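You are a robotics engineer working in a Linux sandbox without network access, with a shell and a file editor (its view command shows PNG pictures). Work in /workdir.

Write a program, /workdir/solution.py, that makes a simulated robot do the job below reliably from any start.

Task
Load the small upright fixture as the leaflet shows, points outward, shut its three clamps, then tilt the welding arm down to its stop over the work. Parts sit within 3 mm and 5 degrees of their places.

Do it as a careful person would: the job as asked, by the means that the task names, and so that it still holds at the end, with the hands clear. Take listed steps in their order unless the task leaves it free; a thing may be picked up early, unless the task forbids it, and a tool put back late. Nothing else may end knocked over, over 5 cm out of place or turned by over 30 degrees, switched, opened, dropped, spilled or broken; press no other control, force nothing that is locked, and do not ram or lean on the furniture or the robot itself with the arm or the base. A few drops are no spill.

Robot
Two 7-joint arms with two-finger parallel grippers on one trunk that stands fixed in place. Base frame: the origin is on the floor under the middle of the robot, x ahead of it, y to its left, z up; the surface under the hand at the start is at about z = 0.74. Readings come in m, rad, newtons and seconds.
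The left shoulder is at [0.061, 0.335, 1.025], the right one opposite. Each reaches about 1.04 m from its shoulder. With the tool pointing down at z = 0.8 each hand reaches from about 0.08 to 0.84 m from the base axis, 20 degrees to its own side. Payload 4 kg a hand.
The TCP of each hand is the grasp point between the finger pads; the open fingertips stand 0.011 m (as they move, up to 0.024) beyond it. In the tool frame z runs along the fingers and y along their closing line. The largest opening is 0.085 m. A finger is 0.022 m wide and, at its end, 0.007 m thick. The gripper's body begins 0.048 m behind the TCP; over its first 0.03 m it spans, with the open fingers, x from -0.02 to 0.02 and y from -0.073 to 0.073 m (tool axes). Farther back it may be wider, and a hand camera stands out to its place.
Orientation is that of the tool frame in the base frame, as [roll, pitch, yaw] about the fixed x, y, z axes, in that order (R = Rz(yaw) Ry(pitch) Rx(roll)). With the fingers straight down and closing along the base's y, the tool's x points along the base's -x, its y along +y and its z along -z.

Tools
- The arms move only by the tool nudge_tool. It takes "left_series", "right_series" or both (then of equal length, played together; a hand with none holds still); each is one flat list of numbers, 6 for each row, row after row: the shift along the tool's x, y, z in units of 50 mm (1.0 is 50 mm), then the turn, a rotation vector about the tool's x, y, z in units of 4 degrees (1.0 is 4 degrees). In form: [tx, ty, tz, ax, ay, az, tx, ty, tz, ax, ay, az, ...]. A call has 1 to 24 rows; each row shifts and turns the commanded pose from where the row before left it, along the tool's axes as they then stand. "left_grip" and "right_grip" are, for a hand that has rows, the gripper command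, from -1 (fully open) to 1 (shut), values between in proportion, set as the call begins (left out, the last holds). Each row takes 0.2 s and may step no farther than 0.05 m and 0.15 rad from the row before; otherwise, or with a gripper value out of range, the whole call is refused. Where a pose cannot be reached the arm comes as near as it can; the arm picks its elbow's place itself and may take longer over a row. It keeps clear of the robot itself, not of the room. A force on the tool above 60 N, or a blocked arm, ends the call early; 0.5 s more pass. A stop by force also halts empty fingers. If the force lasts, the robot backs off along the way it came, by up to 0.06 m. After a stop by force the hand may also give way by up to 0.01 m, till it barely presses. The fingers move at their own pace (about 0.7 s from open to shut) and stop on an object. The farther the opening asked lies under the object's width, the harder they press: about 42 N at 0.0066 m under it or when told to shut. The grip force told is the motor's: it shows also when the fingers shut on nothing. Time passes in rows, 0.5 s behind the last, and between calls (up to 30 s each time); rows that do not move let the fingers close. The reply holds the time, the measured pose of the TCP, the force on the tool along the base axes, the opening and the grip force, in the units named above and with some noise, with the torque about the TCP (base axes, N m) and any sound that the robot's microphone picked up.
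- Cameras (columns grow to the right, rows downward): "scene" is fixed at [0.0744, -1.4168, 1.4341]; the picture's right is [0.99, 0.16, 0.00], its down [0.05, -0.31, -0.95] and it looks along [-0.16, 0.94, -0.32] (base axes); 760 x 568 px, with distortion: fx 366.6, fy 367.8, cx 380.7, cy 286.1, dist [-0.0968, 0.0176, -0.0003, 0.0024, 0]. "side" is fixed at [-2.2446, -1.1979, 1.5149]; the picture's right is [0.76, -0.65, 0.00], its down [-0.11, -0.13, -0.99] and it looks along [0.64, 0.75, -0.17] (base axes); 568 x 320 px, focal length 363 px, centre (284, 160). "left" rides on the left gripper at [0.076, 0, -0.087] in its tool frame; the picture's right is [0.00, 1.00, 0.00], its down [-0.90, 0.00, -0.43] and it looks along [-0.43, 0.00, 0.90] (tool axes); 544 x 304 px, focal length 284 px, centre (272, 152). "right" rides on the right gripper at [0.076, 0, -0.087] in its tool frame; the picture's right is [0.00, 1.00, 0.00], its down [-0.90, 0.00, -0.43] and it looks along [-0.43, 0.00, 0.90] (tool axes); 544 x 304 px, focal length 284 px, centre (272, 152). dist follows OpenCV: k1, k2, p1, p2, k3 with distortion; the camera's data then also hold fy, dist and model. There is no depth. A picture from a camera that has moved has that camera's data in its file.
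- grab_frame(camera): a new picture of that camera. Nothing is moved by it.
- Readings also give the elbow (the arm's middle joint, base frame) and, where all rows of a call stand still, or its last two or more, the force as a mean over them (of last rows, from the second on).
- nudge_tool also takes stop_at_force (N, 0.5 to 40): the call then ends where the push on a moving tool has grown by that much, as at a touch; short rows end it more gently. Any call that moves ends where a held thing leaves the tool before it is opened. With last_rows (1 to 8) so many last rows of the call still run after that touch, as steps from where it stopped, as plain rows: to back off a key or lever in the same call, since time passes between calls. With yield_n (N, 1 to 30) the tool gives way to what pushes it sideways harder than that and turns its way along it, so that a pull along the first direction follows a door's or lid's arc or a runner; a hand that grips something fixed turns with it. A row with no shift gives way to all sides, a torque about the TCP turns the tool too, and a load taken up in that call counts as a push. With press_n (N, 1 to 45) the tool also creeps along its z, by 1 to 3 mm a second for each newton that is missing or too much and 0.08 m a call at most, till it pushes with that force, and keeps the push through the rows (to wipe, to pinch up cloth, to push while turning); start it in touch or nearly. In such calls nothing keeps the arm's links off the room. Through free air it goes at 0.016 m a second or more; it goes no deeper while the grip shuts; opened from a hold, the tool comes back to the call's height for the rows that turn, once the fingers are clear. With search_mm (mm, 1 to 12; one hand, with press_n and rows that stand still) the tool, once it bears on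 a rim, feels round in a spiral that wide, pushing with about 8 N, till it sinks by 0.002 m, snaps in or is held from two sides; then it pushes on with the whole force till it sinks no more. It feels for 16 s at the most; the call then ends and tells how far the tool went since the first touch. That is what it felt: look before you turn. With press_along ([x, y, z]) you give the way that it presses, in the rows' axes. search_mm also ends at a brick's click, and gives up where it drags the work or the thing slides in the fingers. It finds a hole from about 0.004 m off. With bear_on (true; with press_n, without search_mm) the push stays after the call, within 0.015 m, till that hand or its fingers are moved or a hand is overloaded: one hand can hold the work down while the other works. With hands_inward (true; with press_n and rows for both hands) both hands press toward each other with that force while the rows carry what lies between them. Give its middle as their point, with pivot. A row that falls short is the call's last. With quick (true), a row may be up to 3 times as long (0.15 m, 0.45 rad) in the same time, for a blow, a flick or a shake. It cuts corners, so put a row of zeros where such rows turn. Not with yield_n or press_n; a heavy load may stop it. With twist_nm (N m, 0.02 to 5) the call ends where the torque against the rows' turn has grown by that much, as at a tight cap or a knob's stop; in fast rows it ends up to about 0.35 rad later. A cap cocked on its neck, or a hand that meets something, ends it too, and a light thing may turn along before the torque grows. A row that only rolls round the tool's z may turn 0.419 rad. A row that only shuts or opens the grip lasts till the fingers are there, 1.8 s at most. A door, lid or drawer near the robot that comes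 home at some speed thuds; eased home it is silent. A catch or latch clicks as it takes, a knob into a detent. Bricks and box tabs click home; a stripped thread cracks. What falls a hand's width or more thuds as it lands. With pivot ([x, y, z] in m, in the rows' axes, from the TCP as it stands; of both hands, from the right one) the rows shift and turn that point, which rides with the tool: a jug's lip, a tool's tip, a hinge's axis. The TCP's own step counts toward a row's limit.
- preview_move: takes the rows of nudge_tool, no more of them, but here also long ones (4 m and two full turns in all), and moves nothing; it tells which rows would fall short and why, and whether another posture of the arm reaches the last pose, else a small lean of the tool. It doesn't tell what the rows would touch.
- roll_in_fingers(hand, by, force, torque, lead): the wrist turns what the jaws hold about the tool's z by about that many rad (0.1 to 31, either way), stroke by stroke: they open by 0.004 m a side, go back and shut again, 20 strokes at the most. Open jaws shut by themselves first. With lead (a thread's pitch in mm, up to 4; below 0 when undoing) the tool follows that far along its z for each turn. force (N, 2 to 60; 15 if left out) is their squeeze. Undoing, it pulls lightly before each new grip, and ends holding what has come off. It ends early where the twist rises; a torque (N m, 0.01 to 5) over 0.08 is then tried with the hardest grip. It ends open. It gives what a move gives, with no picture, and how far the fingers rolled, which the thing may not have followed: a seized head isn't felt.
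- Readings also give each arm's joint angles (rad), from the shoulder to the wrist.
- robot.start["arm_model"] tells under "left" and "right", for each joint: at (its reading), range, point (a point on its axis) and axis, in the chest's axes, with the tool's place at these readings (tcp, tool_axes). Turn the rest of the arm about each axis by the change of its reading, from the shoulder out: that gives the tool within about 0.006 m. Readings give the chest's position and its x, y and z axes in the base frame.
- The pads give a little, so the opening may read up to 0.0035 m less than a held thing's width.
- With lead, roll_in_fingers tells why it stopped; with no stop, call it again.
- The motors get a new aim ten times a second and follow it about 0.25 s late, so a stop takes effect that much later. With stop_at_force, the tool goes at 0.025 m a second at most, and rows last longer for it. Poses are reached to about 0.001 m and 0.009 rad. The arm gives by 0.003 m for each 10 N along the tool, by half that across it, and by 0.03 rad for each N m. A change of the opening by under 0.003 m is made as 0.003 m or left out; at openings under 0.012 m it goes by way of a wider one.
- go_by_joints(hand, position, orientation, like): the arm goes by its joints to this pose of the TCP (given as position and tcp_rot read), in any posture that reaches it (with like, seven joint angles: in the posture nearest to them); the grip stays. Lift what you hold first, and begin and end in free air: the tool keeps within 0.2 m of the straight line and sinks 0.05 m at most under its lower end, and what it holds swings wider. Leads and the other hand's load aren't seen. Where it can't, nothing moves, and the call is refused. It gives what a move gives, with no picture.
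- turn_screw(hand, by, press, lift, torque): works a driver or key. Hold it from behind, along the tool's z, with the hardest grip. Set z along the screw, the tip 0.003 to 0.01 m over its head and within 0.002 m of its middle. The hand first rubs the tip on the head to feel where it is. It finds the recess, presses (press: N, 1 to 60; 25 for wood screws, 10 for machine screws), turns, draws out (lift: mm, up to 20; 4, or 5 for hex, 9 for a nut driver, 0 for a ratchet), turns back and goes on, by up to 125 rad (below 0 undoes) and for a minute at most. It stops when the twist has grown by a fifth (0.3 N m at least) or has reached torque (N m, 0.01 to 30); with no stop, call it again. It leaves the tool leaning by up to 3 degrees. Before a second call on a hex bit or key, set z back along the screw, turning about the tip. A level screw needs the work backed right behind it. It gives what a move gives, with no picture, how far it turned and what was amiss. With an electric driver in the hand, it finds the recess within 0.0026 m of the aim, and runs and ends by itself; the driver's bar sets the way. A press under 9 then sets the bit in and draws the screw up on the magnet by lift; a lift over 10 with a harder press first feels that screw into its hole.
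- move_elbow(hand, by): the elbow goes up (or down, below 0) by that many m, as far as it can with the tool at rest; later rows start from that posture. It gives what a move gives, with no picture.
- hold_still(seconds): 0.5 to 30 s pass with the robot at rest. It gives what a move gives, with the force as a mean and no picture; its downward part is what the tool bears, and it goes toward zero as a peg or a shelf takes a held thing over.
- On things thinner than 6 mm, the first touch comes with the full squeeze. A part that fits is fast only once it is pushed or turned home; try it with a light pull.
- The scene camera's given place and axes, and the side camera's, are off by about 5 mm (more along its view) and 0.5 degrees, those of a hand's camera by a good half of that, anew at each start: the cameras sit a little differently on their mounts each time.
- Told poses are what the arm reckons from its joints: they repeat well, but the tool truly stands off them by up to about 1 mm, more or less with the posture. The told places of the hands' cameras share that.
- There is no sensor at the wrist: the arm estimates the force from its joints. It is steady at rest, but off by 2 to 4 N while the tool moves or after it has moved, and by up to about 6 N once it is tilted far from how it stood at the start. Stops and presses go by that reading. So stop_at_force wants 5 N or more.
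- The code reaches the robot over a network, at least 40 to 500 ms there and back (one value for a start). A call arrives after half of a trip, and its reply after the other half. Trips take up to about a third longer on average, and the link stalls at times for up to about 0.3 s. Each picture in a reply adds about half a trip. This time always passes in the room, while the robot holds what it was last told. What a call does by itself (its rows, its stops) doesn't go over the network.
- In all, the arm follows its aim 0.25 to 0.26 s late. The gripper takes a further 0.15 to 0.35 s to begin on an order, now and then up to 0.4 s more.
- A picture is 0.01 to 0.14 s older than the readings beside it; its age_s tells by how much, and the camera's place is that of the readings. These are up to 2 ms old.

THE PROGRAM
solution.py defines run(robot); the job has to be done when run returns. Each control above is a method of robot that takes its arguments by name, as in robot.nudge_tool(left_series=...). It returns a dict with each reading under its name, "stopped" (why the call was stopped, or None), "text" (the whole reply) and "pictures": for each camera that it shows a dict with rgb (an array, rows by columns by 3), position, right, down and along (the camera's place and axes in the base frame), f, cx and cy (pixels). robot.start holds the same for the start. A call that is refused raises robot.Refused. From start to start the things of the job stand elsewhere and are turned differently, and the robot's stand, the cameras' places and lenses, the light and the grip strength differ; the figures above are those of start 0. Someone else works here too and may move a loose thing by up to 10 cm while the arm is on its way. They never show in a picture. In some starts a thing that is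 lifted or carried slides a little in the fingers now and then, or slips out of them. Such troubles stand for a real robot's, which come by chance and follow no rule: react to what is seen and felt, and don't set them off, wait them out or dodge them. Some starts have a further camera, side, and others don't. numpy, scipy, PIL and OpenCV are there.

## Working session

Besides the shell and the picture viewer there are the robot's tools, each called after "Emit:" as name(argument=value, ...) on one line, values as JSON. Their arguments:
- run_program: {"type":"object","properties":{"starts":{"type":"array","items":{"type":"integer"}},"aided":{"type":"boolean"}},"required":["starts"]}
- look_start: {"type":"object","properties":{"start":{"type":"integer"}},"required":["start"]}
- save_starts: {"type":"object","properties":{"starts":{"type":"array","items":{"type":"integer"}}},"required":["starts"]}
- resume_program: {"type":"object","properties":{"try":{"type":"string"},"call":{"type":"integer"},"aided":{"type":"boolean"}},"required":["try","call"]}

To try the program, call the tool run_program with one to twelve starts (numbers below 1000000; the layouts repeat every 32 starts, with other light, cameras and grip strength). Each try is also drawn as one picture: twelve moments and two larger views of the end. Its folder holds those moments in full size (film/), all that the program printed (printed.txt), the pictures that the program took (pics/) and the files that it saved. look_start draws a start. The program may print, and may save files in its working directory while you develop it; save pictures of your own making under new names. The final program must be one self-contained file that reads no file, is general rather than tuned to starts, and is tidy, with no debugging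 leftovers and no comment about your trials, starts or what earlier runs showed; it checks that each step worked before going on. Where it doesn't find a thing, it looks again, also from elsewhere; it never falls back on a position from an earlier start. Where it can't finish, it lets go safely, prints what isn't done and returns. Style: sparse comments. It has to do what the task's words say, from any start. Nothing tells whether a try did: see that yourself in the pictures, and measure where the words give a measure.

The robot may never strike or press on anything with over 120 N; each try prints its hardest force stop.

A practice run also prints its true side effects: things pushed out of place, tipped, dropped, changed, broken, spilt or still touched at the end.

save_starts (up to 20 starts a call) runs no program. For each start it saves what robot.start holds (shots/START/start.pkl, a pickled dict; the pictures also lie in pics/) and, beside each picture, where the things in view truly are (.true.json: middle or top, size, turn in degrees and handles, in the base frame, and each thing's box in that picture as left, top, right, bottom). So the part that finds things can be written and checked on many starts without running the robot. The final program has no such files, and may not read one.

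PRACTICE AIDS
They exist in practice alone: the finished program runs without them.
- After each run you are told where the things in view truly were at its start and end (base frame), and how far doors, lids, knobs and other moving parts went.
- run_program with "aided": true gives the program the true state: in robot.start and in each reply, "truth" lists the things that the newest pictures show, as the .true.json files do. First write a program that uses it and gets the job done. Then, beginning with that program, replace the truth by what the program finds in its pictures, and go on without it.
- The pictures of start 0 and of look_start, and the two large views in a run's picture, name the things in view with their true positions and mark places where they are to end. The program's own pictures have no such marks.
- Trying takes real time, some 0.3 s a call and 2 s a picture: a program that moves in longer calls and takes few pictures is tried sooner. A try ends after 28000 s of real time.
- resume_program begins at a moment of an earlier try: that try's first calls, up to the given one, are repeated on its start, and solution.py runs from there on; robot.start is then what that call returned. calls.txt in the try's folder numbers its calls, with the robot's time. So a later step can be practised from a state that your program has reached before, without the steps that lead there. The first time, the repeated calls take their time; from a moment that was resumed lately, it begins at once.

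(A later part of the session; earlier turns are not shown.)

```bash
cd /workdir; cat dev/src/10_geom.py dev/src/30_arm.py
```

```text
"""Loads the upright fixture, shuts its clamps and tilts the welding arm down.

Lengths are in mm, angles in degrees, poses are 4 x 4 matrices. The world frame is the fixture's:
origin on the bench between the nests, x toward the welding arm, y to the left, z up.
"""
import heapq
import itertools
import math
from collections import Counter, namedtuple
from contextlib import suppress
from copy import copy
from dataclasses import dataclass, replace
from functools import cached_property, lru_cache, partial

import cv2
import numpy as np
from numpy.linalg import inv, norm
from scipy.spatial import ConvexHull
from scipy.spatial.transform import Rotation


class Setback(Exception):
    """A step did not work out; the job goes on from what a new look shows."""


class Lost(Setback):
    """A part is not where it was thought to be."""

    def __init__(self, part, how='is not where it was'):
        super().__init__(f'the {part.kind.name} {how}')
        self.part = part


class Missing(Exception):
    """A search has found nothing."""


class NoWay(Setback):
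    """No motion was found for a step; nothing has been touched."""


# ---------------------------------------------------------------- geometry

CORNERS = np.array(list(itertools.product((-1., 1.), repeat=3)))


def unit(v):
    return v / np.maximum(norm(v, axis=-1, keepdims=True), 1e-9)


def frame(axes, origin=(0, 0, 0)):
    pose = np.eye(4)
    pose[:3, :3], pose[:3, 3] = axes, origin
    return pose


def shift(x=0., y=0., z=0.):
    return frame(np.eye(3), (x, y, z))


def twist(v):
    return frame(cv2.Rodrigues(np.radians(np.array(v[3:6], float)))[0], v[:3])


def turn(x=0., y=0., z=0.):
    return twist((0, 0, 0, x, y, z))


def about(point, rotation):
    return shift(*point) @ rotation @ inv(shift(*point))


def change(a, b):
    """Shift and rotation vector from pose a to pose b, in a's axes."""
    d = inv(a) @ b
    return np.r_[d[:3, 3], Rotation.from_matrix(d[:3, :3]).as_rotvec(degrees=True)]


def roll_pitch_yaw(pose):
    yaw = math.atan2(pose[1, 0], pose[0, 0])
    rest = turn(z=-math.degrees(yaw)) @ pose
    return [math.atan2(-rest[1, 2], rest[1, 1]), math.atan2(-rest[2, 0], rest[0, 0]), yaw]


def apart(a, b):
    d = change(a, b)
    return norm(d[:3]), norm(d[3:])


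def carry(pose, points):
    return np.asarray(points, float) @ pose[:3, :3].T + pose[:3, 3]


def dense(path, step, angle):
    """The poses along a path, at most step and angle apart."""
    poses = [path[0]]
    for a, b in zip(path, path[1:]):
        d = change(a, b)
        n = max(1, int(np.ceil(max(norm(d[:3]) / step, norm(d[3:]) / angle) - 1e-6)))
        poses += [a @ twist(d * k / n) for k in range(1, n + 1)]
    return np.array(poses)


def straightened(path):
    """A path without the poses at which it just goes on as before."""
    bends = [b for a, b, c in zip(path, path[1:], path[2:]) if norm(change(a, b) - change(b, c)) > 0.01]
    return path[:1] + bends + path[1:][-1:]


def box(x0, x1, y0, y1, z0, z1):
    """A box is the matrix that maps the cube CORNERS onto it."""
    low, high = np.array([x0, y0, z0]), np.array([x1, y1, z1])
    return frame(np.diag(np.abs(high - low) / 2), (low + high) / 2)


def rod(a, b, wide, thick=None):
    a, b = np.asarray(a, float), np.asarray(b, float)
    side = unit(np.cross(b - a, (1, 1e-4, 1e-3)))
    rods = np.zeros(a.shape[:-1] + (4, 4))
    rods[..., :3, :] = np.stack([np.cross(side, unit(b - a)) * wide, side * (thick or wide),
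                                 (b - a) / 2, (a + b) / 2], -1)
    rods[..., 3, 3] = 1
    return rods


def gaps(boxes, others, reach):
    """For each row of boxes, its least separation from the others, capped at reach."""
    flat = boxes.reshape(-1, 4, 4)
    size, other_size = np.abs(flat[:, :3, :3]).sum(2) + reach, np.abs(others[:, :3, :3]).sum(2)
    near = np.ones((len(flat), len(others)), bool)
    for k in range(3):
        near &= np.abs(flat[:, k, 3, None] - others[:, k, 3]) < size[:, k, None] + other_size[:, k]
    i, j = np.nonzero(near)
    a, b = flat[i, :3, :3], others[j, :3, :3]
    u, v = unit(a.transpose(0, 2, 1)), unit(b.transpose(0, 2, 1))
    axes = unit(np.concatenate([u, v, np.cross(u[:, :, None], v[:, None]).reshape(-1, 9, 3) + 1e-7], 1))
    between = np.abs(axes @ (flat[i, :3, 3:] - others[j, :3, 3:]))[..., 0]
    least = np.full(len(flat), float(reach))
    np.minimum.at(least, i, (between - np.abs(axes @ a).sum(2) - np.abs(axes @ b).sum(2)).max(1))
    return least.reshape(len(boxes), -1).min(1)


def lowest(boxes):
    """For each row of boxes, the height of its lowest corner."""
    return (boxes[..., 2, 3] - np.abs(boxes[..., 2, :3]).sum(-1)).min(-1)


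def hidden(points, eye, boxes, skin=0.8):
    """Which points the boxes, shrunk by skin, hide from the eye."""
    to_cube = inv(boxes)
    start = np.einsum('bij,pj->pbi', to_cube[:, :3, :3], points) + to_cube[:, :3, 3]
    ray = to_cube[:, :3, :3] @ eye + to_cube[:, :3, 3] - start + 1e-9
    half = np.maximum(1 - skin / norm(boxes[:, :3, :3], axis=1), 0.2)
    a, b = (-half - start) / ray, (half - start) / ray
    return (np.minimum(a, b).max(2).clip(0, None) < np.maximum(a, b).min(2).clip(None, 1)).any(1)


def edges_of(vertices):
    """A convex solid's edges: two ends, two face normals, and (shows as an outline, shows as a crease, slack)."""
    vertices = np.array(vertices, float)
    hull = ConvexHull(vertices)
    normals = hull.equations[:, :3]
    return np.array([[*vertices[np.intersect1d(hull.simplices[i], hull.simplices[j])], normals[i], normals[j],
                      (1, normals[i] @ normals[j] < 0.5, 0)]
                     for i in range(len(normals)) for j in hull.neighbors[i]
                     if j < i and normals[i] @ normals[j] < 0.999])


def line_edges(corners, normal, slack=0.):
    """The edges along a run of corners, which show from the side that the normal points to."""
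    return np.array([[a, b, normal, normal, (0, 1, slack)] for a, b in zip(corners, corners[1:])], float)


def box_edges(boxes):
    return np.concatenate([edges_of(carry(b, CORNERS)) for b in boxes])
# ---------------------------------------------------------------- the arms

STAND = np.array([box(-45, 45, -45, 45, 740, 1700), box(-160, 150, -450, 450, 640, 745)]
                 + both([box(10, 110, 285, 385, 740, 1000)]))
TRUNK = np.array([*STAND, *both([shift(61, 335) @ turn(z=a) @ box(-62, 62, -26, 26, 960, 1130)
                                 for a in (0, 45, 90, 135)])])


class Chain:
    """An arm's kinematics in the robot's base frame; joint angles are in rad."""

    def __init__(self, start, name):
        model, chest = start['arm_model'][name], np.array(start['chest position'])
        self.home, self.range = np.array(model['at']), np.array(model['range'])
        self.points, self.axes = (np.array(model['point']) + chest) * 1000, unit(np.array(model['axis']))
        self.tool = frame(Rotation.from_matrix(np.transpose(model['tool_axes'])).as_matrix(),
                          (model['tcp'] + chest) * 1000)
        self.skew = np.array([np.cross(np.eye(3), axis) for axis in self.axes])
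        self.straight, points, axes = (a[0] for a in self.forward(np.zeros((1, 7))))
        self.signs = np.sign(np.where(np.arange(7) % 2, axes[:, 1], axes[:, 2]))
        self.shoulder = points[1]
        self.lengths = np.diff(np.r_[points[1::2, 2], self.straight[2, 3]])

    def forward(self, q):
        """Tool poses, joint points and joint axes for rows of joint angles."""
        d = (q - self.home)[..., None, None]
        links = np.tile(np.eye(4), q.shape + (1, 1))
        links[..., :3, :3] += np.sin(d) * self.skew + (1 - np.cos(d)) * (self.skew @ self.skew)
        links[..., :3, 3] = self.points - (links[..., :3, :3] @ self.points[..., None])[..., 0]
        for k in range(1, 7):
            links[:, k] = links[:, k - 1] @ links[:, k]
        points = (links[..., :3, :3] @ self.points[..., None])[..., 0] + links[..., :3, 3]
        return links[:, 6] @ self.tool, points, (links[..., :3, :3] @ self.axes[..., None])[..., 0]

    def follow(self, q, poses):
        """Joint paths of least motion from each posture in q through the poses, and their worst misses."""
        paths, worst = [], np.zeros(len(q))
        for pose in poses:
            for _ in range(3):
                tool, points, axes = self.forward(q)
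                jacobian = np.concatenate([np.cross(axes, tool[:, None, :3, 3] - points) / 1000, axes], 2)
                spin = np.cross(tool[:, :3, :3], pose[:3, :3], axisa=1, axisb=0).sum(1) / 2
                miss = np.c_[(pose[:3, 3] - tool[:, :3, 3]) / 1000, spin]
                square = jacobian.transpose(0, 2, 1) @ jacobian + 1e-5 * np.eye(6)
                q = q + (jacobian @ np.linalg.solve(square, miss[..., None]))[..., 0]
            paths.append(q)
            worst = np.maximum(worst, norm(miss, axis=1))
        return np.stack(paths, 1), worst

    def span(self, poses):
        """Distances from the shoulder to the wrist."""
        return norm(poses[..., :3, 3] - self.lengths[2] * poses[..., :3, 2] - self.shoulder, axis=-1)

    def postures(self, pose):
        """Postures with the elbow up that come close to a pose."""
        def euler(m):
            a, b = np.arctan2(m[1, 2], m[0, 2]), np.arccos(np.clip(m[2, 2], -1, 1))
            c = np.arctan2(m[2, 1], -m[2, 0])
            return (a, b, c), (a + np.pi, -b, c + np.pi)

        upper, fore, hand = self.lengths
        wrist = pose[:3, 3] - hand * pose[:3, 2] - self.shoulder
        span, way = min(norm(wrist), upper + fore - 1), unit(wrist)
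        bend = np.arccos(np.clip((span ** 2 - upper ** 2 - fore ** 2) / (2 * upper * fore), -1, 1))
        lift = np.arctan2(fore * np.sin(bend), upper + fore * np.cos(bend))
        up, found = unit((0, 0, 1) - way * way[2]), []
        for swivel in np.radians(np.arange(-72, 73, 18)):
            z = np.cos(lift) * way + np.sin(lift) * (np.cos(swivel) * up + np.sin(swivel) * np.cross(way, up))
            x = unit(way - z * (way @ z))
            axes = np.c_[x, np.cross(z, x), z]
            rest = (axes @ turn(y=np.degrees(bend))[:3, :3]).T @ pose[:3, :3] @ self.straight[:3, :3].T
            found += [np.r_[a, bend, b] * self.signs for a in euler(axes) for b in euler(rest)]
        q = (np.array(found) + np.pi) % (2 * np.pi) - np.pi
        return q[self.margin(q) > 0.04]

    def margin(self, q):
        return np.minimum(q - self.range[:, 0], self.range[:, 1] - q).min(-1)


class Arm:
    """One arm with its gripper and camera. 'told' poses are in the robot's frame, 'base' maps them to the world."""

    def __init__(self, robot, name, readings):
        self.robot, self.name, self.readings = robot, name, readings
        self.side = 1 if name == 'left' else -1
        self.chain = Chain(robot.start, name)
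        self.base = self.mean_base = shift(-500, 0, -740)
        self.aim = self.told
        self.mount = inv(self.told) @ camera_pose(robot.start['pictures'][name])
        self.lens, self.wood = np.eye(4), None
        self.calibrated = self.parked = False
        self.load = self.hold = self.down = None
        self.refused = []

    def read(self, key):
        return np.array(self.readings[f'{self.name}_{key}'], float)

    @property
    def told(self):
        return frame(Rotation.from_euler('xyz', self.read('tcp_rot')).as_matrix(), self.read('position') * 1000)

    @property
    def tool(self):
        return self.base @ self.told

    @property
    def joints(self):
        return self.read('joint angles')

    @property
    def width(self):
        return float(self.read('opening') * 1000)

    @property
    def force(self):
        return self.base[:3, :3] @ self.read('wrist_force')

    @property
    def dangling(self):
        return self.load is not None and dangles(self.load.kind, self.hold)

    def boxes(self):
        hand = hand_boxes(round(self.width))
        return hand if self.load is None else np.concatenate([hand, self.hold @ self.load.kind.boxes])

    def links(self, q):
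        """Tool poses and the boxes of upper arm and forearm, in the world."""
        tools, points, _ = self.chain.forward(q)
        shoulder, elbow, wrist = points[:, 1], points[:, 3], points[:, 5]
        links = np.stack([rod(shoulder + 0.3 * (elbow - shoulder), elbow + 45 * unit(elbow - shoulder), 50),
                          rod(elbow, wrist + 45 * unit(wrist - elbow), 48)], 1)
        return self.base @ tools, self.base @ links

    def call(self, control, **arguments):
        try:
            reply = getattr(self.robot, control)(**arguments)
        except self.robot.Refused as refusal:
            raise NoWay(f'{control} was refused: {refusal}')
        self.readings.update(reply)
        if self.load is not None:
            self.load.pose = self.tool @ self.hold
        log_call(self, control, arguments, reply)  # DEV
        return reply

    def play(self, poses, **options):
        """Sends told poses as rows; returns why the motion ended early, if it did."""
        for first in range(0, len(poses), 24):
            path = [self.aim, *poses[first:first + 24]]
            rows = [change(a, b) / (50, 50, 50, 4, 4, 4) for a, b in zip(path, path[1:])]
            reply = self.call('nudge_tool', **{self.name + '_series': np.ravel(rows).tolist()}, **options)
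            distance, angle = apart(path[-1], self.told)
            trouble = reply['stopped'] or ('out of reach' if 'out of reach' in reply['text'] or distance > 20 else None)
            astray = (distance > 2.5 or angle > 1.2) and norm(self.force) < 7
            self.aim = self.told if trouble or astray else path[-1]
            if trouble:
                return trouble
        return None

    def move(self, path, step=30., touch=None, trim=False):
        """Moves through world poses. touch: force that ends it; trim: makes up for the present tracking error."""
        self.parked = False
        to_told = (self.aim @ inv(self.told) if trim else np.eye(4)) @ inv(self.base)
        stops, poses = [self.aim, *(to_told @ pose for pose in path)], [self.aim]
        for a, b, c in zip(stops, stops[1:], stops[2:] + stops[-1:]):
            poses += list(dense([a, b], step, min(7, 1 + step / 4))[1:])
            if touch is None and unit(change(a, b)) @ unit(change(b, c)) < 0.85:
                poses.append(b)
        return self.play(poses[1:], **({} if touch is None else {'stop_at_force': touch}))

    def go(self, path, **options):
        trouble = self.move(path, **options)
        self.mind_load()
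        if trouble:
            raise Setback(trouble)

    def mind_load(self):
        if self.load is not None and self.width < self.load.kind.width - 6:
            part, self.load = self.load, None
            raise Lost(part, 'slipped out')

    def swing(self, q):
        """Goes by the joints to a posture; tells whether the arm is now in it."""
        self.parked = False
        pose = self.chain.forward(q[None])[0][0]
        try:
            reply = self.call('go_by_joints', hand=self.name, position=(pose[:3, 3] / 1000).tolist(), like=q.tolist(),
                              orientation=roll_pitch_yaw(pose))
        except NoWay as refusal:
            log('REFUSED', refusal, self.joints, q, pp(self.base @ pose @ inv(DOWN)))  # DEV
            self.refused.append(q)
            return False
        self.aim = pose if apart(pose, self.told)[0] < 5 else self.told
        if reply['stopped']:
            raise Setback(reply['stopped'])
        log('   swung', q, np.abs(self.joints - q).max().round(2))  # DEV
        return np.abs(self.joints - q).max() < 0.3

    def grip(self, width):
        command = float(np.clip(1 - 2 * width / OPEN, -1, 1))
        self.call('nudge_tool', **{self.name + '_series': [0.] * 30, self.name + '_grip': command})

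    def rest(self):
        self.call('hold_still', seconds=0.5)


def camera_pose(picture):
    axes = np.c_[picture['right'], picture['down'], picture['along']]
    return frame(Rotation.from_matrix(axes).as_matrix(), np.array(picture['position']) * 1000)
```

```bash
cd /workdir; export OMP_NUM_THREADS=1 OPENBLAS_NUM_THREADS=1; timeout 300 python dev/tgraze.py 2>&1 | tail -40; cat dev/build.py
```

```text
1.3 017_start40 9 [-12.5 -74.   63.3] [ -0.1  46.1 179.6] [-79.5 -82.8  81.9] [98.0] [98.0]
1.6 /015_start9 4 [-11.2  74.   61.5] [   0.2   39.4 -179.9] [-75.   76.8  84.3] [98.0] [98.0]
1.6 016_start18 4 [-10.4  74.2  63.3] [ -0.3  38.8 179.7] [-72.8  75.6  84.8] [98.0] [67.6]
1.7 /016_start4 4 [-12.4  74.4  62.9] [ -0.2  40.5 179.9] [-76.2  77.4  84.7] [98.0] [98.0]
2.0 014_start10 4 [-10.8  74.8  59.9] [  -0.3   45.4 -179.9] [-70.7  78.9  82.6] [98.0] [98.0]
2.1 /014_start5 9 [-11.9 -74.8  61.4] [ -0.1  44.2 179.6] [-71.1 -79.   83.6] [98.0] [98.0]
2.1 016_start35 4 [-12.2  74.6  65.1] [   0.2   39.2 -179.7] [-74.2  77.5  88.1] [98.0] [97.8]
2.1 /016_start6 9 [-11.2 -75.2  61.7] [  0.3  43.7 179.7] [-71.1 -78.1  84.9] [98.0] [98.0]
2.2 016_start18 9 [-10.1 -75.   63.4] [   0.4   39.9 -179.7] [-72.6 -78.6  86.6] [98.0] [98.0]
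2.2 016_start19 9 [-11.5 -74.9  61.3] [ -0.3  44.3 179.2] [-71.3 -77.7  83.1] [98.0] [98.0]
2.2 016_start20 4 [-10.2  74.6  61.4] [   0.1   44.4 -179.9] [-69.8  78.4  82.9] [98.0] [98.0]
2.2 017_start36 4 [-11.5  74.8  61.3] [ -0.4  45.1 179.5] [-75.   80.3  84.2] [98.0] [98.0]
2.2 017_start39 9 [-12.3 -74.7  60.7] [ -0.1  45.2 179.9] [-78.1 -83.3  79.1] [98.0] [98.0]
2.2 017_start42 9 [-11.  -74.4  60.7] [   0.2   44.  -179.9] [-77.2 -83.7  78.6] [98.0] [98.0]
2.2 017_start46 4 [-11.2  74.6  60.9] [ -0.2  44.  179.5] [-77.1  83.8  78.6] [98.0] [98.0]
2.3 /014_start3 4 [-10.8  74.9  62. ] [  -0.1   44.2 -180. ] [-71.1  76.3  84.1] [98.0] [70.9]
2.3 /014_start4 9 [-12.1 -74.7  63.1] [  -0.    40.3 -179.8] [-76.9 -77.8  85.5] [98.0] [98.0]
2.3 015_start12 9 [-12.2 -75.   61.4] [ -0.   43.9 179.7] [-72.9 -77.7  83.5] [98.0] [98.0]
2.3 016_start20 9 [-10.9 -75.2  61.5] [  0.2  43.7 179.8] [-70.  -78.7  84. ] [98.0] [98.0]
2.3 016_start21 4 [-11.7  74.4  60.9] [ -0.   44.2 179.4] [-71.5  77.1  83.3] [] [98.0]
2.3 017_start37 9 [-11.4 -74.8  60.7] [   0.5   43.4 -179.9] [-76.9 -83.2  79.4] [98.0] [98.0]
2.3 017_start39 4 [-10.8  74.8  61.2] [   0.1   44.8 -179.8] [-73.7  80.8  84.3] [98.0] [98.0]
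81
import sys,glob,re
# build.py [final] [extra files...]
args=sys.argv[1:]; final='final' in args; extra=[a for a in args if a.endswith('.py') and not a.startswith('out=')]
out=[a[4:] for a in args if a.startswith('out=')]; out=out[0] if out else '/workdir/solution.py'
parts=[]
for f in sorted(glob.glob('/workdir/dev/src/*.py')):
    t=open(f).read().strip('\n')
    if t.startswith('    '): parts[-1]+='\n\n'+t
    else: parts.append(t)
if not final: parts.insert(1,open('/workdir/dev/hook.py').read().strip('\n'))
if not final: extra.insert(0,'/workdir/dev/truthutil.py')
parts+=[open(f).read().strip('\n') for f in extra]
s='\n\n\n'.join(parts)+'\n'
if final: s=''.join(l for l in s.splitlines(True) if not l.rstrip().endswith('# DEV'))
open(out,'w').write(s); print(out,len(s.splitlines()),'lines')
```

```bash
cd /workdir; cat dev/src/20_model.py dev/src/25_parts.py
```

```text
# ---------------------------------------------------------------- the hand

DOWN = turn(y=180)
OPEN, CLEAR = 85., 22.
PADS = np.array([0., 0, 13])


def backed(tool, distance):
    return tool @ shift(z=-distance)


def tip(width):
    """How far the fingertips stand beyond the TCP at an opening."""
    return 23.9 - 0.93 * (56.94 - np.sqrt(57.15 ** 2 - (width / 2 - 4.9) ** 2))


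@lru_cache(None)
def hand_boxes(width):
    t, h, k = tip(width), width / 2, width / OPEN
    finger = [box(-11, 11, h, h + 7.5, t - 38, t), box(-11, 11, h, h + 14, t - 38, t - 6),
              box(-14, 14, h, h + 22, t - 55, t - 38), rod((0, h + 8, t - 45), (0, 13, -80), 20, 6),
              rod((0, h + 17 + 6 * k, t - 48), (0, 55 + 11 * k, -66 - 20 * k), 14, 8)]
    body = [box(-20, 20, -44, 44, -100, -48), box(-52, -30, -19, 19, -117, -80),
            box(35, 66, -6, 6, -122, -98), rod((73.1, 0, -86), (84.8, 0, -106.8), 13.5, 15),
            box(35, 73, -46, 46, -160, -134), box(-25, 25, -55, 55, -195, -155)]
    wrist = [turn(z=a) @ box(-41, 41, -17, 17, -300, -92) for a in (0, 45, 90, 135)]
    return np.array(finger + [turn(z=180) @ b for b in finger] + body + wrist)


PAD_OUTLINES = ([(11, 44.25, -25.9), (11, 49.5, -25.9), (11, 49.5, 8.3), (11, 44.25, 8.3), (11, 44.25, -25.9)],
                [(9.3, 42.5, 10.8), (-10.5, 42.5, 10.8), (-10.5, 42.5, -20)])
PAD_EDGES = np.concatenate([line_edges(np.multiply(corners, (1, side, 1)), (1, 0, -1))
                            for side in (1, -1) for corners in PAD_OUTLINES])


# ---------------------------------------------------------------- the fixture

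MIRROR = np.diag([1., -1, 1, 1])
NEST_Y, NEST_Z = 75.2, 29.8


def both(boxes):
    return list(boxes) + [MIRROR @ b for b in boxes]


BARS = both([shift(y=NEST_Y) @ turn(z=a) @ box(26.2, 32.2, -18, 18, NEST_Z, 33.2) for a in (0, 90, 180, 270)])
STOPS = both([box(9, 18.9, 57.3, 62.35, 124.5, 178.8)]) + [box(8.4, 18.3, -27.9, 27.9, 69, 84.5)]
PLATES = both([box(-32, 32, NEST_Y - 32, NEST_Y + 32, 25, NEST_Z), box(13.6, 19, 57.4, 167.7, 124.5, 178.4),
               box(19.9, 40.7, 125.2, 145.05, 6.7, 178.3)]) + [
    box(-39.7, 54.9, -169.9, 169.9, 0, 6.7), box(-89.6, 19, -27.5, 27.5, 64, 69),
    box(56, 155.3, -30.1, 54.8, 0, 5.9)]
FITTINGS = both([box(-8, 14, 114, 158, 143, 161), box(10, 14, 114, 130, 136, 168), box(-4, 6, 99, 114, 147, 157),
                 box(-12, 12, NEST_Y - 12, NEST_Y + 12, 6.7, 25)]) + [
    box(-84, -41, -9, 9, 69, 92), box(-56, -41, -16, 16, 69, 73), box(-41, -23.5, -5, 5, 77, 87),
    box(-46, -20, -12, 12, 6.7, 64), box(105, 145, -14, 44, 5.9, 102)]
FIXTURE = np.array(BARS + STOPS + PLATES + FITTINGS)
FIXTURE_EDGES = box_edges(BARS + STOPS + PLATES)
BENCH = box(-900, 900, -1200, 1200, -100, 0)
BENCH_TOP = (-159, 420, -303, 470)
BEYOND = box(-200, 250, 480, 900, 0, 100)
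LEAFLETS = np.array([box(253, 600, -232, 232, 118, 136), rod((280, 0, 130), (466, 0, 409), 16, 224),
                     box(270, 900, 250, 1200, 0, 330), *both([box(253, 600, 208, 227, 0, 120)])])


def on_bench(points):
    return ((points[..., :2] > BENCH_TOP[::2]) & (points[..., :2] < BENCH_TOP[1::2])).all(-1)


def brink(points):
    """How far points lie from the bench's open edges."""
    return (points[..., :2] - BENCH_TOP[::2]).min(-1)


class Lever:
    """A handle that swings about the z axis of its hinge; its x axis points to the grip when it is open."""

    def __init__(self, name, colour, hinge, radius, travel, boxes):
        self.name, self.colour, self.hinge, self.radius, self.travel = name, colour, hinge, radius, travel
        self.shape, self.angle, self.home = np.array(boxes), 0., False

    def pose(self, angle):
        return self.hinge @ turn(z=angle)

    def grip(self, angle):
        return carry(self.pose(angle), (self.radius, 0, 0))

    def boxes(self):
        return self.pose(self.angle) @ self.shape


def clamp_levers():
    shape = [box(0, 30, -4.5, 4.5, -3.5, 3.5), box(29, 61, -5, 5, -5, 5), box(35, 55, -7, 7, -7, 7)]
    left = shift(-3.5, 148.5, 152) @ turn(z=201.7) @ turn(x=180)
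    right = shift(-3.5, -148.5, 152) @ turn(z=158.3)
    middle = shift(-73.5, 0, 87) @ turn(x=90) @ turn(z=67.6)
    return [Lever(name + ' clamp', 'red', hinge, 45, 98, shape)
            for name, hinge in (('left', left), ('right', right), ('middle', middle))]


def welding_arm():
    hinge = shift(125, 8, 85) @ turn(x=90) @ turn(z=90)
    shape = [box(116, 134, -1, 17, 85, 245), box(108, 142, -9, 25, 236, 270), box(114, 136, -3, 19, 268, 317),
             rod((112, -1, 242), (52, -51, 188), 11), rod((135, 15, 250), (172, 38, 272), 11),
             rod((172, 40, 272), (150, 42, 90), 12)]
    return Lever('welding arm', 'orange', hinge, 208, 50, inv(hinge) @ np.array(shape))
# ---------------------------------------------------------------- the parts

class Kind:
    """A part's shape, its symmetries, the ways it can rest on the bench and the ways to take hold of it.
    ways_round are turns of it that look much alike."""

    def __init__(self, name, width, solids, boxes, symmetries, rests, grasps, edges=None, ways_round=(np.eye(4),)):
        self.name, self.width, self.solids = name, width, [np.array(s, float) for s in solids]
        self.edges = np.concatenate([edges_of(s) for s in solids]) if edges is None else edges
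        self.points = np.concatenate(self.solids)
        self.middle = (self.points.min(0) + self.points.max(0)) / 2
        self.boxes, self.symmetries, self.rests, self.ways_round = np.array(boxes), symmetries, rests, ways_round
        self.shades = self.boxes[:len(solids) * (len(solids) > 1)]
        self.grasps = [(cost, pose @ shift(z=-tip(width))) for cost, pose in grasps]

    def every_grasp(self, more=()):
        """The costs and the poses of its grasps, and some more, under each of its symmetries."""
        costs, poses = zip(*[(cost, s @ pose) for s in self.symmetries for cost, pose in (*more, *self.grasps)])
        return np.array(costs), np.array(poses)


class Part:
    def __init__(self, kind, pose):
        self.kind, self.pose, self.slot, self.examined = kind, pose, None, False

    @property
    def middle(self):
        return carry(self.pose, self.kind.middle)

    def boxes(self):
        return self.pose @ self.kind.boxes

    def outline(self):
        """Points that a good picture of it takes in."""
        return carry(self.pose, np.unique(self.kind.points.round(-1), axis=0) * 0.9 + 0.1 * self.kind.middle)

    def viewing_distance(self):
        return 170 + 0.6 * np.ptp(self.outline(), axis=0).max()


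def ways_of(kind, pose):
    """The poses that look much like this one, but for those that stand on the point."""
    return [pose @ way for way in kind.ways_round if (pose @ way)[2, 2] > -0.5]


def nearby(part, reach):
    """The poses of a part that is pushed up to so far and turned a little."""
    offsets = np.arange(-reach, reach + 1, 2)
    places = part.middle * (1, 1, 0) + [(x, y, 0) for x in offsets for y in offsets]
    return strewn(shift(*-part.middle[:2]) @ part.pose, places, offsets[np.abs(offsets) < 9])


def strewn(pose, places, yaws):
    poses = np.tile([turn(z=yaw) @ pose for yaw in yaws], (len(places), 1, 1, 1))
    poses[..., :3, 3] += places[:, None]
    return poses.reshape(-1, 4, 4)


def square(half, z):
    return [(a * half, b * half, z) for a in (-1, 1) for b in (-1, 1)]


def tube(half, bore, low, high, slope, placed=np.eye(4)):
    """The corners and the edges of a square tube with rounded corners whose upper end is cut at a slope."""
    def at(x, y, upper):
        return carry(placed, (x, y, high + slope * y if upper else low))

    sides = [turn(z=a)[:2, :2] for a in (0, 90, 180, 270, 0)]
    solid = [at(*side @ (half, y * half), upper) for side in sides[:4] for y in (-0.81, 0.81) for upper in (0, 1)]
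    edges = [edges_of(solid)]
    edges[0][:, 4, 2] = np.where(norm(edges[0][:, 0] - edges[0][:, 1], axis=1) > 50, 1.2, 0.25)
    for side, y in itertools.product(sides[:4], (-0.85, 0.85)):
        border = [at(*side @ (half - 0.2, y * half), upper) for upper in (0, 1)]
        edges.append(line_edges(border, placed[:3, :2] @ side[:, 0], 1.2))
    for upper, normal in enumerate(((0, 0, -1), (0, -slope, 1))):
        edges.append(line_edges([at(*side @ (bore, bore), upper) for side in sides], placed[:3, :3] @ normal, 0.25))
    return solid, np.concatenate(edges)


def corner_rise(lean):
    """How far the middle of a leaning fingertip stands above its lowest corner."""
    return 11 * abs(np.sin(np.radians(lean)))


def foot_kind():
    grasps = [(max(-lean, 2.5 * lean) / 100 + 2 * (lean < -50),
               shift(lean / 8, 0, 6.8 + corner_rise(lean)) @ turn(y=-lean) @ DOWN)
              for lean in (-64, -56, -50, -45, -40, -32, -22, -11, 0, 11, 22)]
    return Kind('foot', 18.4, [square(25, 0) + square(25, 5), square(9.2, 5) + square(9.2, 18.7) + square(7, 22)],
                [box(-25, 25, -25, 25, 0, 5), box(-9.2, 9.2, -9.2, 9.2, 5, 22)],
                [turn(z=a) for a in (0, 90, 180, 270)], [np.eye(4)], grasps)


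def upright_kind():
    solid, edges = tube(12.5, 9.3, 0, 171.3, 1)
    grasps = [(abs(lean) / 60, turn(z=a) @ shift(lean / 8 - 6, 0, 138) @ turn(y=-lean) @ DOWN)
              for a in (0, 180) for lean in (0, 12, 24)]
    for a, lean, z, flip in itertools.product((0, 90, 180, 270), (50, 62, 75, 90, 108, 126),
                                              (55, 80, 105, 130, 146), (0, 180)):
        grasps.append((abs(z - 105) / 60 + abs(lean - 62) / 80 + flip / 600, turn(z=a)
                       @ shift(10 - corner_rise(90 - lean), 0, z) @ turn(y=-lean) @ DOWN @ turn(z=flip)))
    ways_round = [about((0, 0, 86), turn(x=b)) @ turn(z=a) for a in (0, 180, 90, 270) for b in (0, 180)]
    lying = [shift(-86, 0, 12.5) @ turn(y=90) @ way for way in ways_round]
    boxes = [box(-12.5, 12.5, y, 12.5, low, high) for y, low, high in ((-12.5, 0, 160), (-5, 160, 173), (4, 173, 185))]
    return Kind('upright', 25, [solid], boxes, [np.eye(4)], lying, grasps, edges, ways_round)


def cross_kind():
    solid, edges = tube(10, 7.7, -62, 62, 0, turn(x=90))
    grasps = [(abs(y) / 100 + abs(lean) / 60 + (z > -5) * 0.2,
               shift(0, y, z + corner_rise(lean)) @ turn(x=lean) @ turn(z=90) @ DOWN)
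              for y in (-50, -40, -32, -24, 0, 24, 36, 50) for lean in (-30, -22, -15, -8, 0, 8, 15, 22, 30)
              for z in (-7.5, -2)]
    return Kind('cross tube', 20, [solid], [box(-10, 10, -62, 62, -10, 10)],
                [turn(y=a) @ turn(z=b) for a in (0, 90, 180, 270) for b in (0, 180)],
                [shift(z=10) @ turn(z=90)], grasps, edges)


FOOT, UPRIGHT, CROSS = foot_kind(), upright_kind(), cross_kind()
NEEDED = {FOOT: 2, UPRIGHT: 2, CROSS: 1}


def dangles(kind, hold):
    """Whether it is an upright held by its top. That topples if it drops clear of the fingers."""
    return kind is UPRIGHT and hold[2, 2] < -0.8
```

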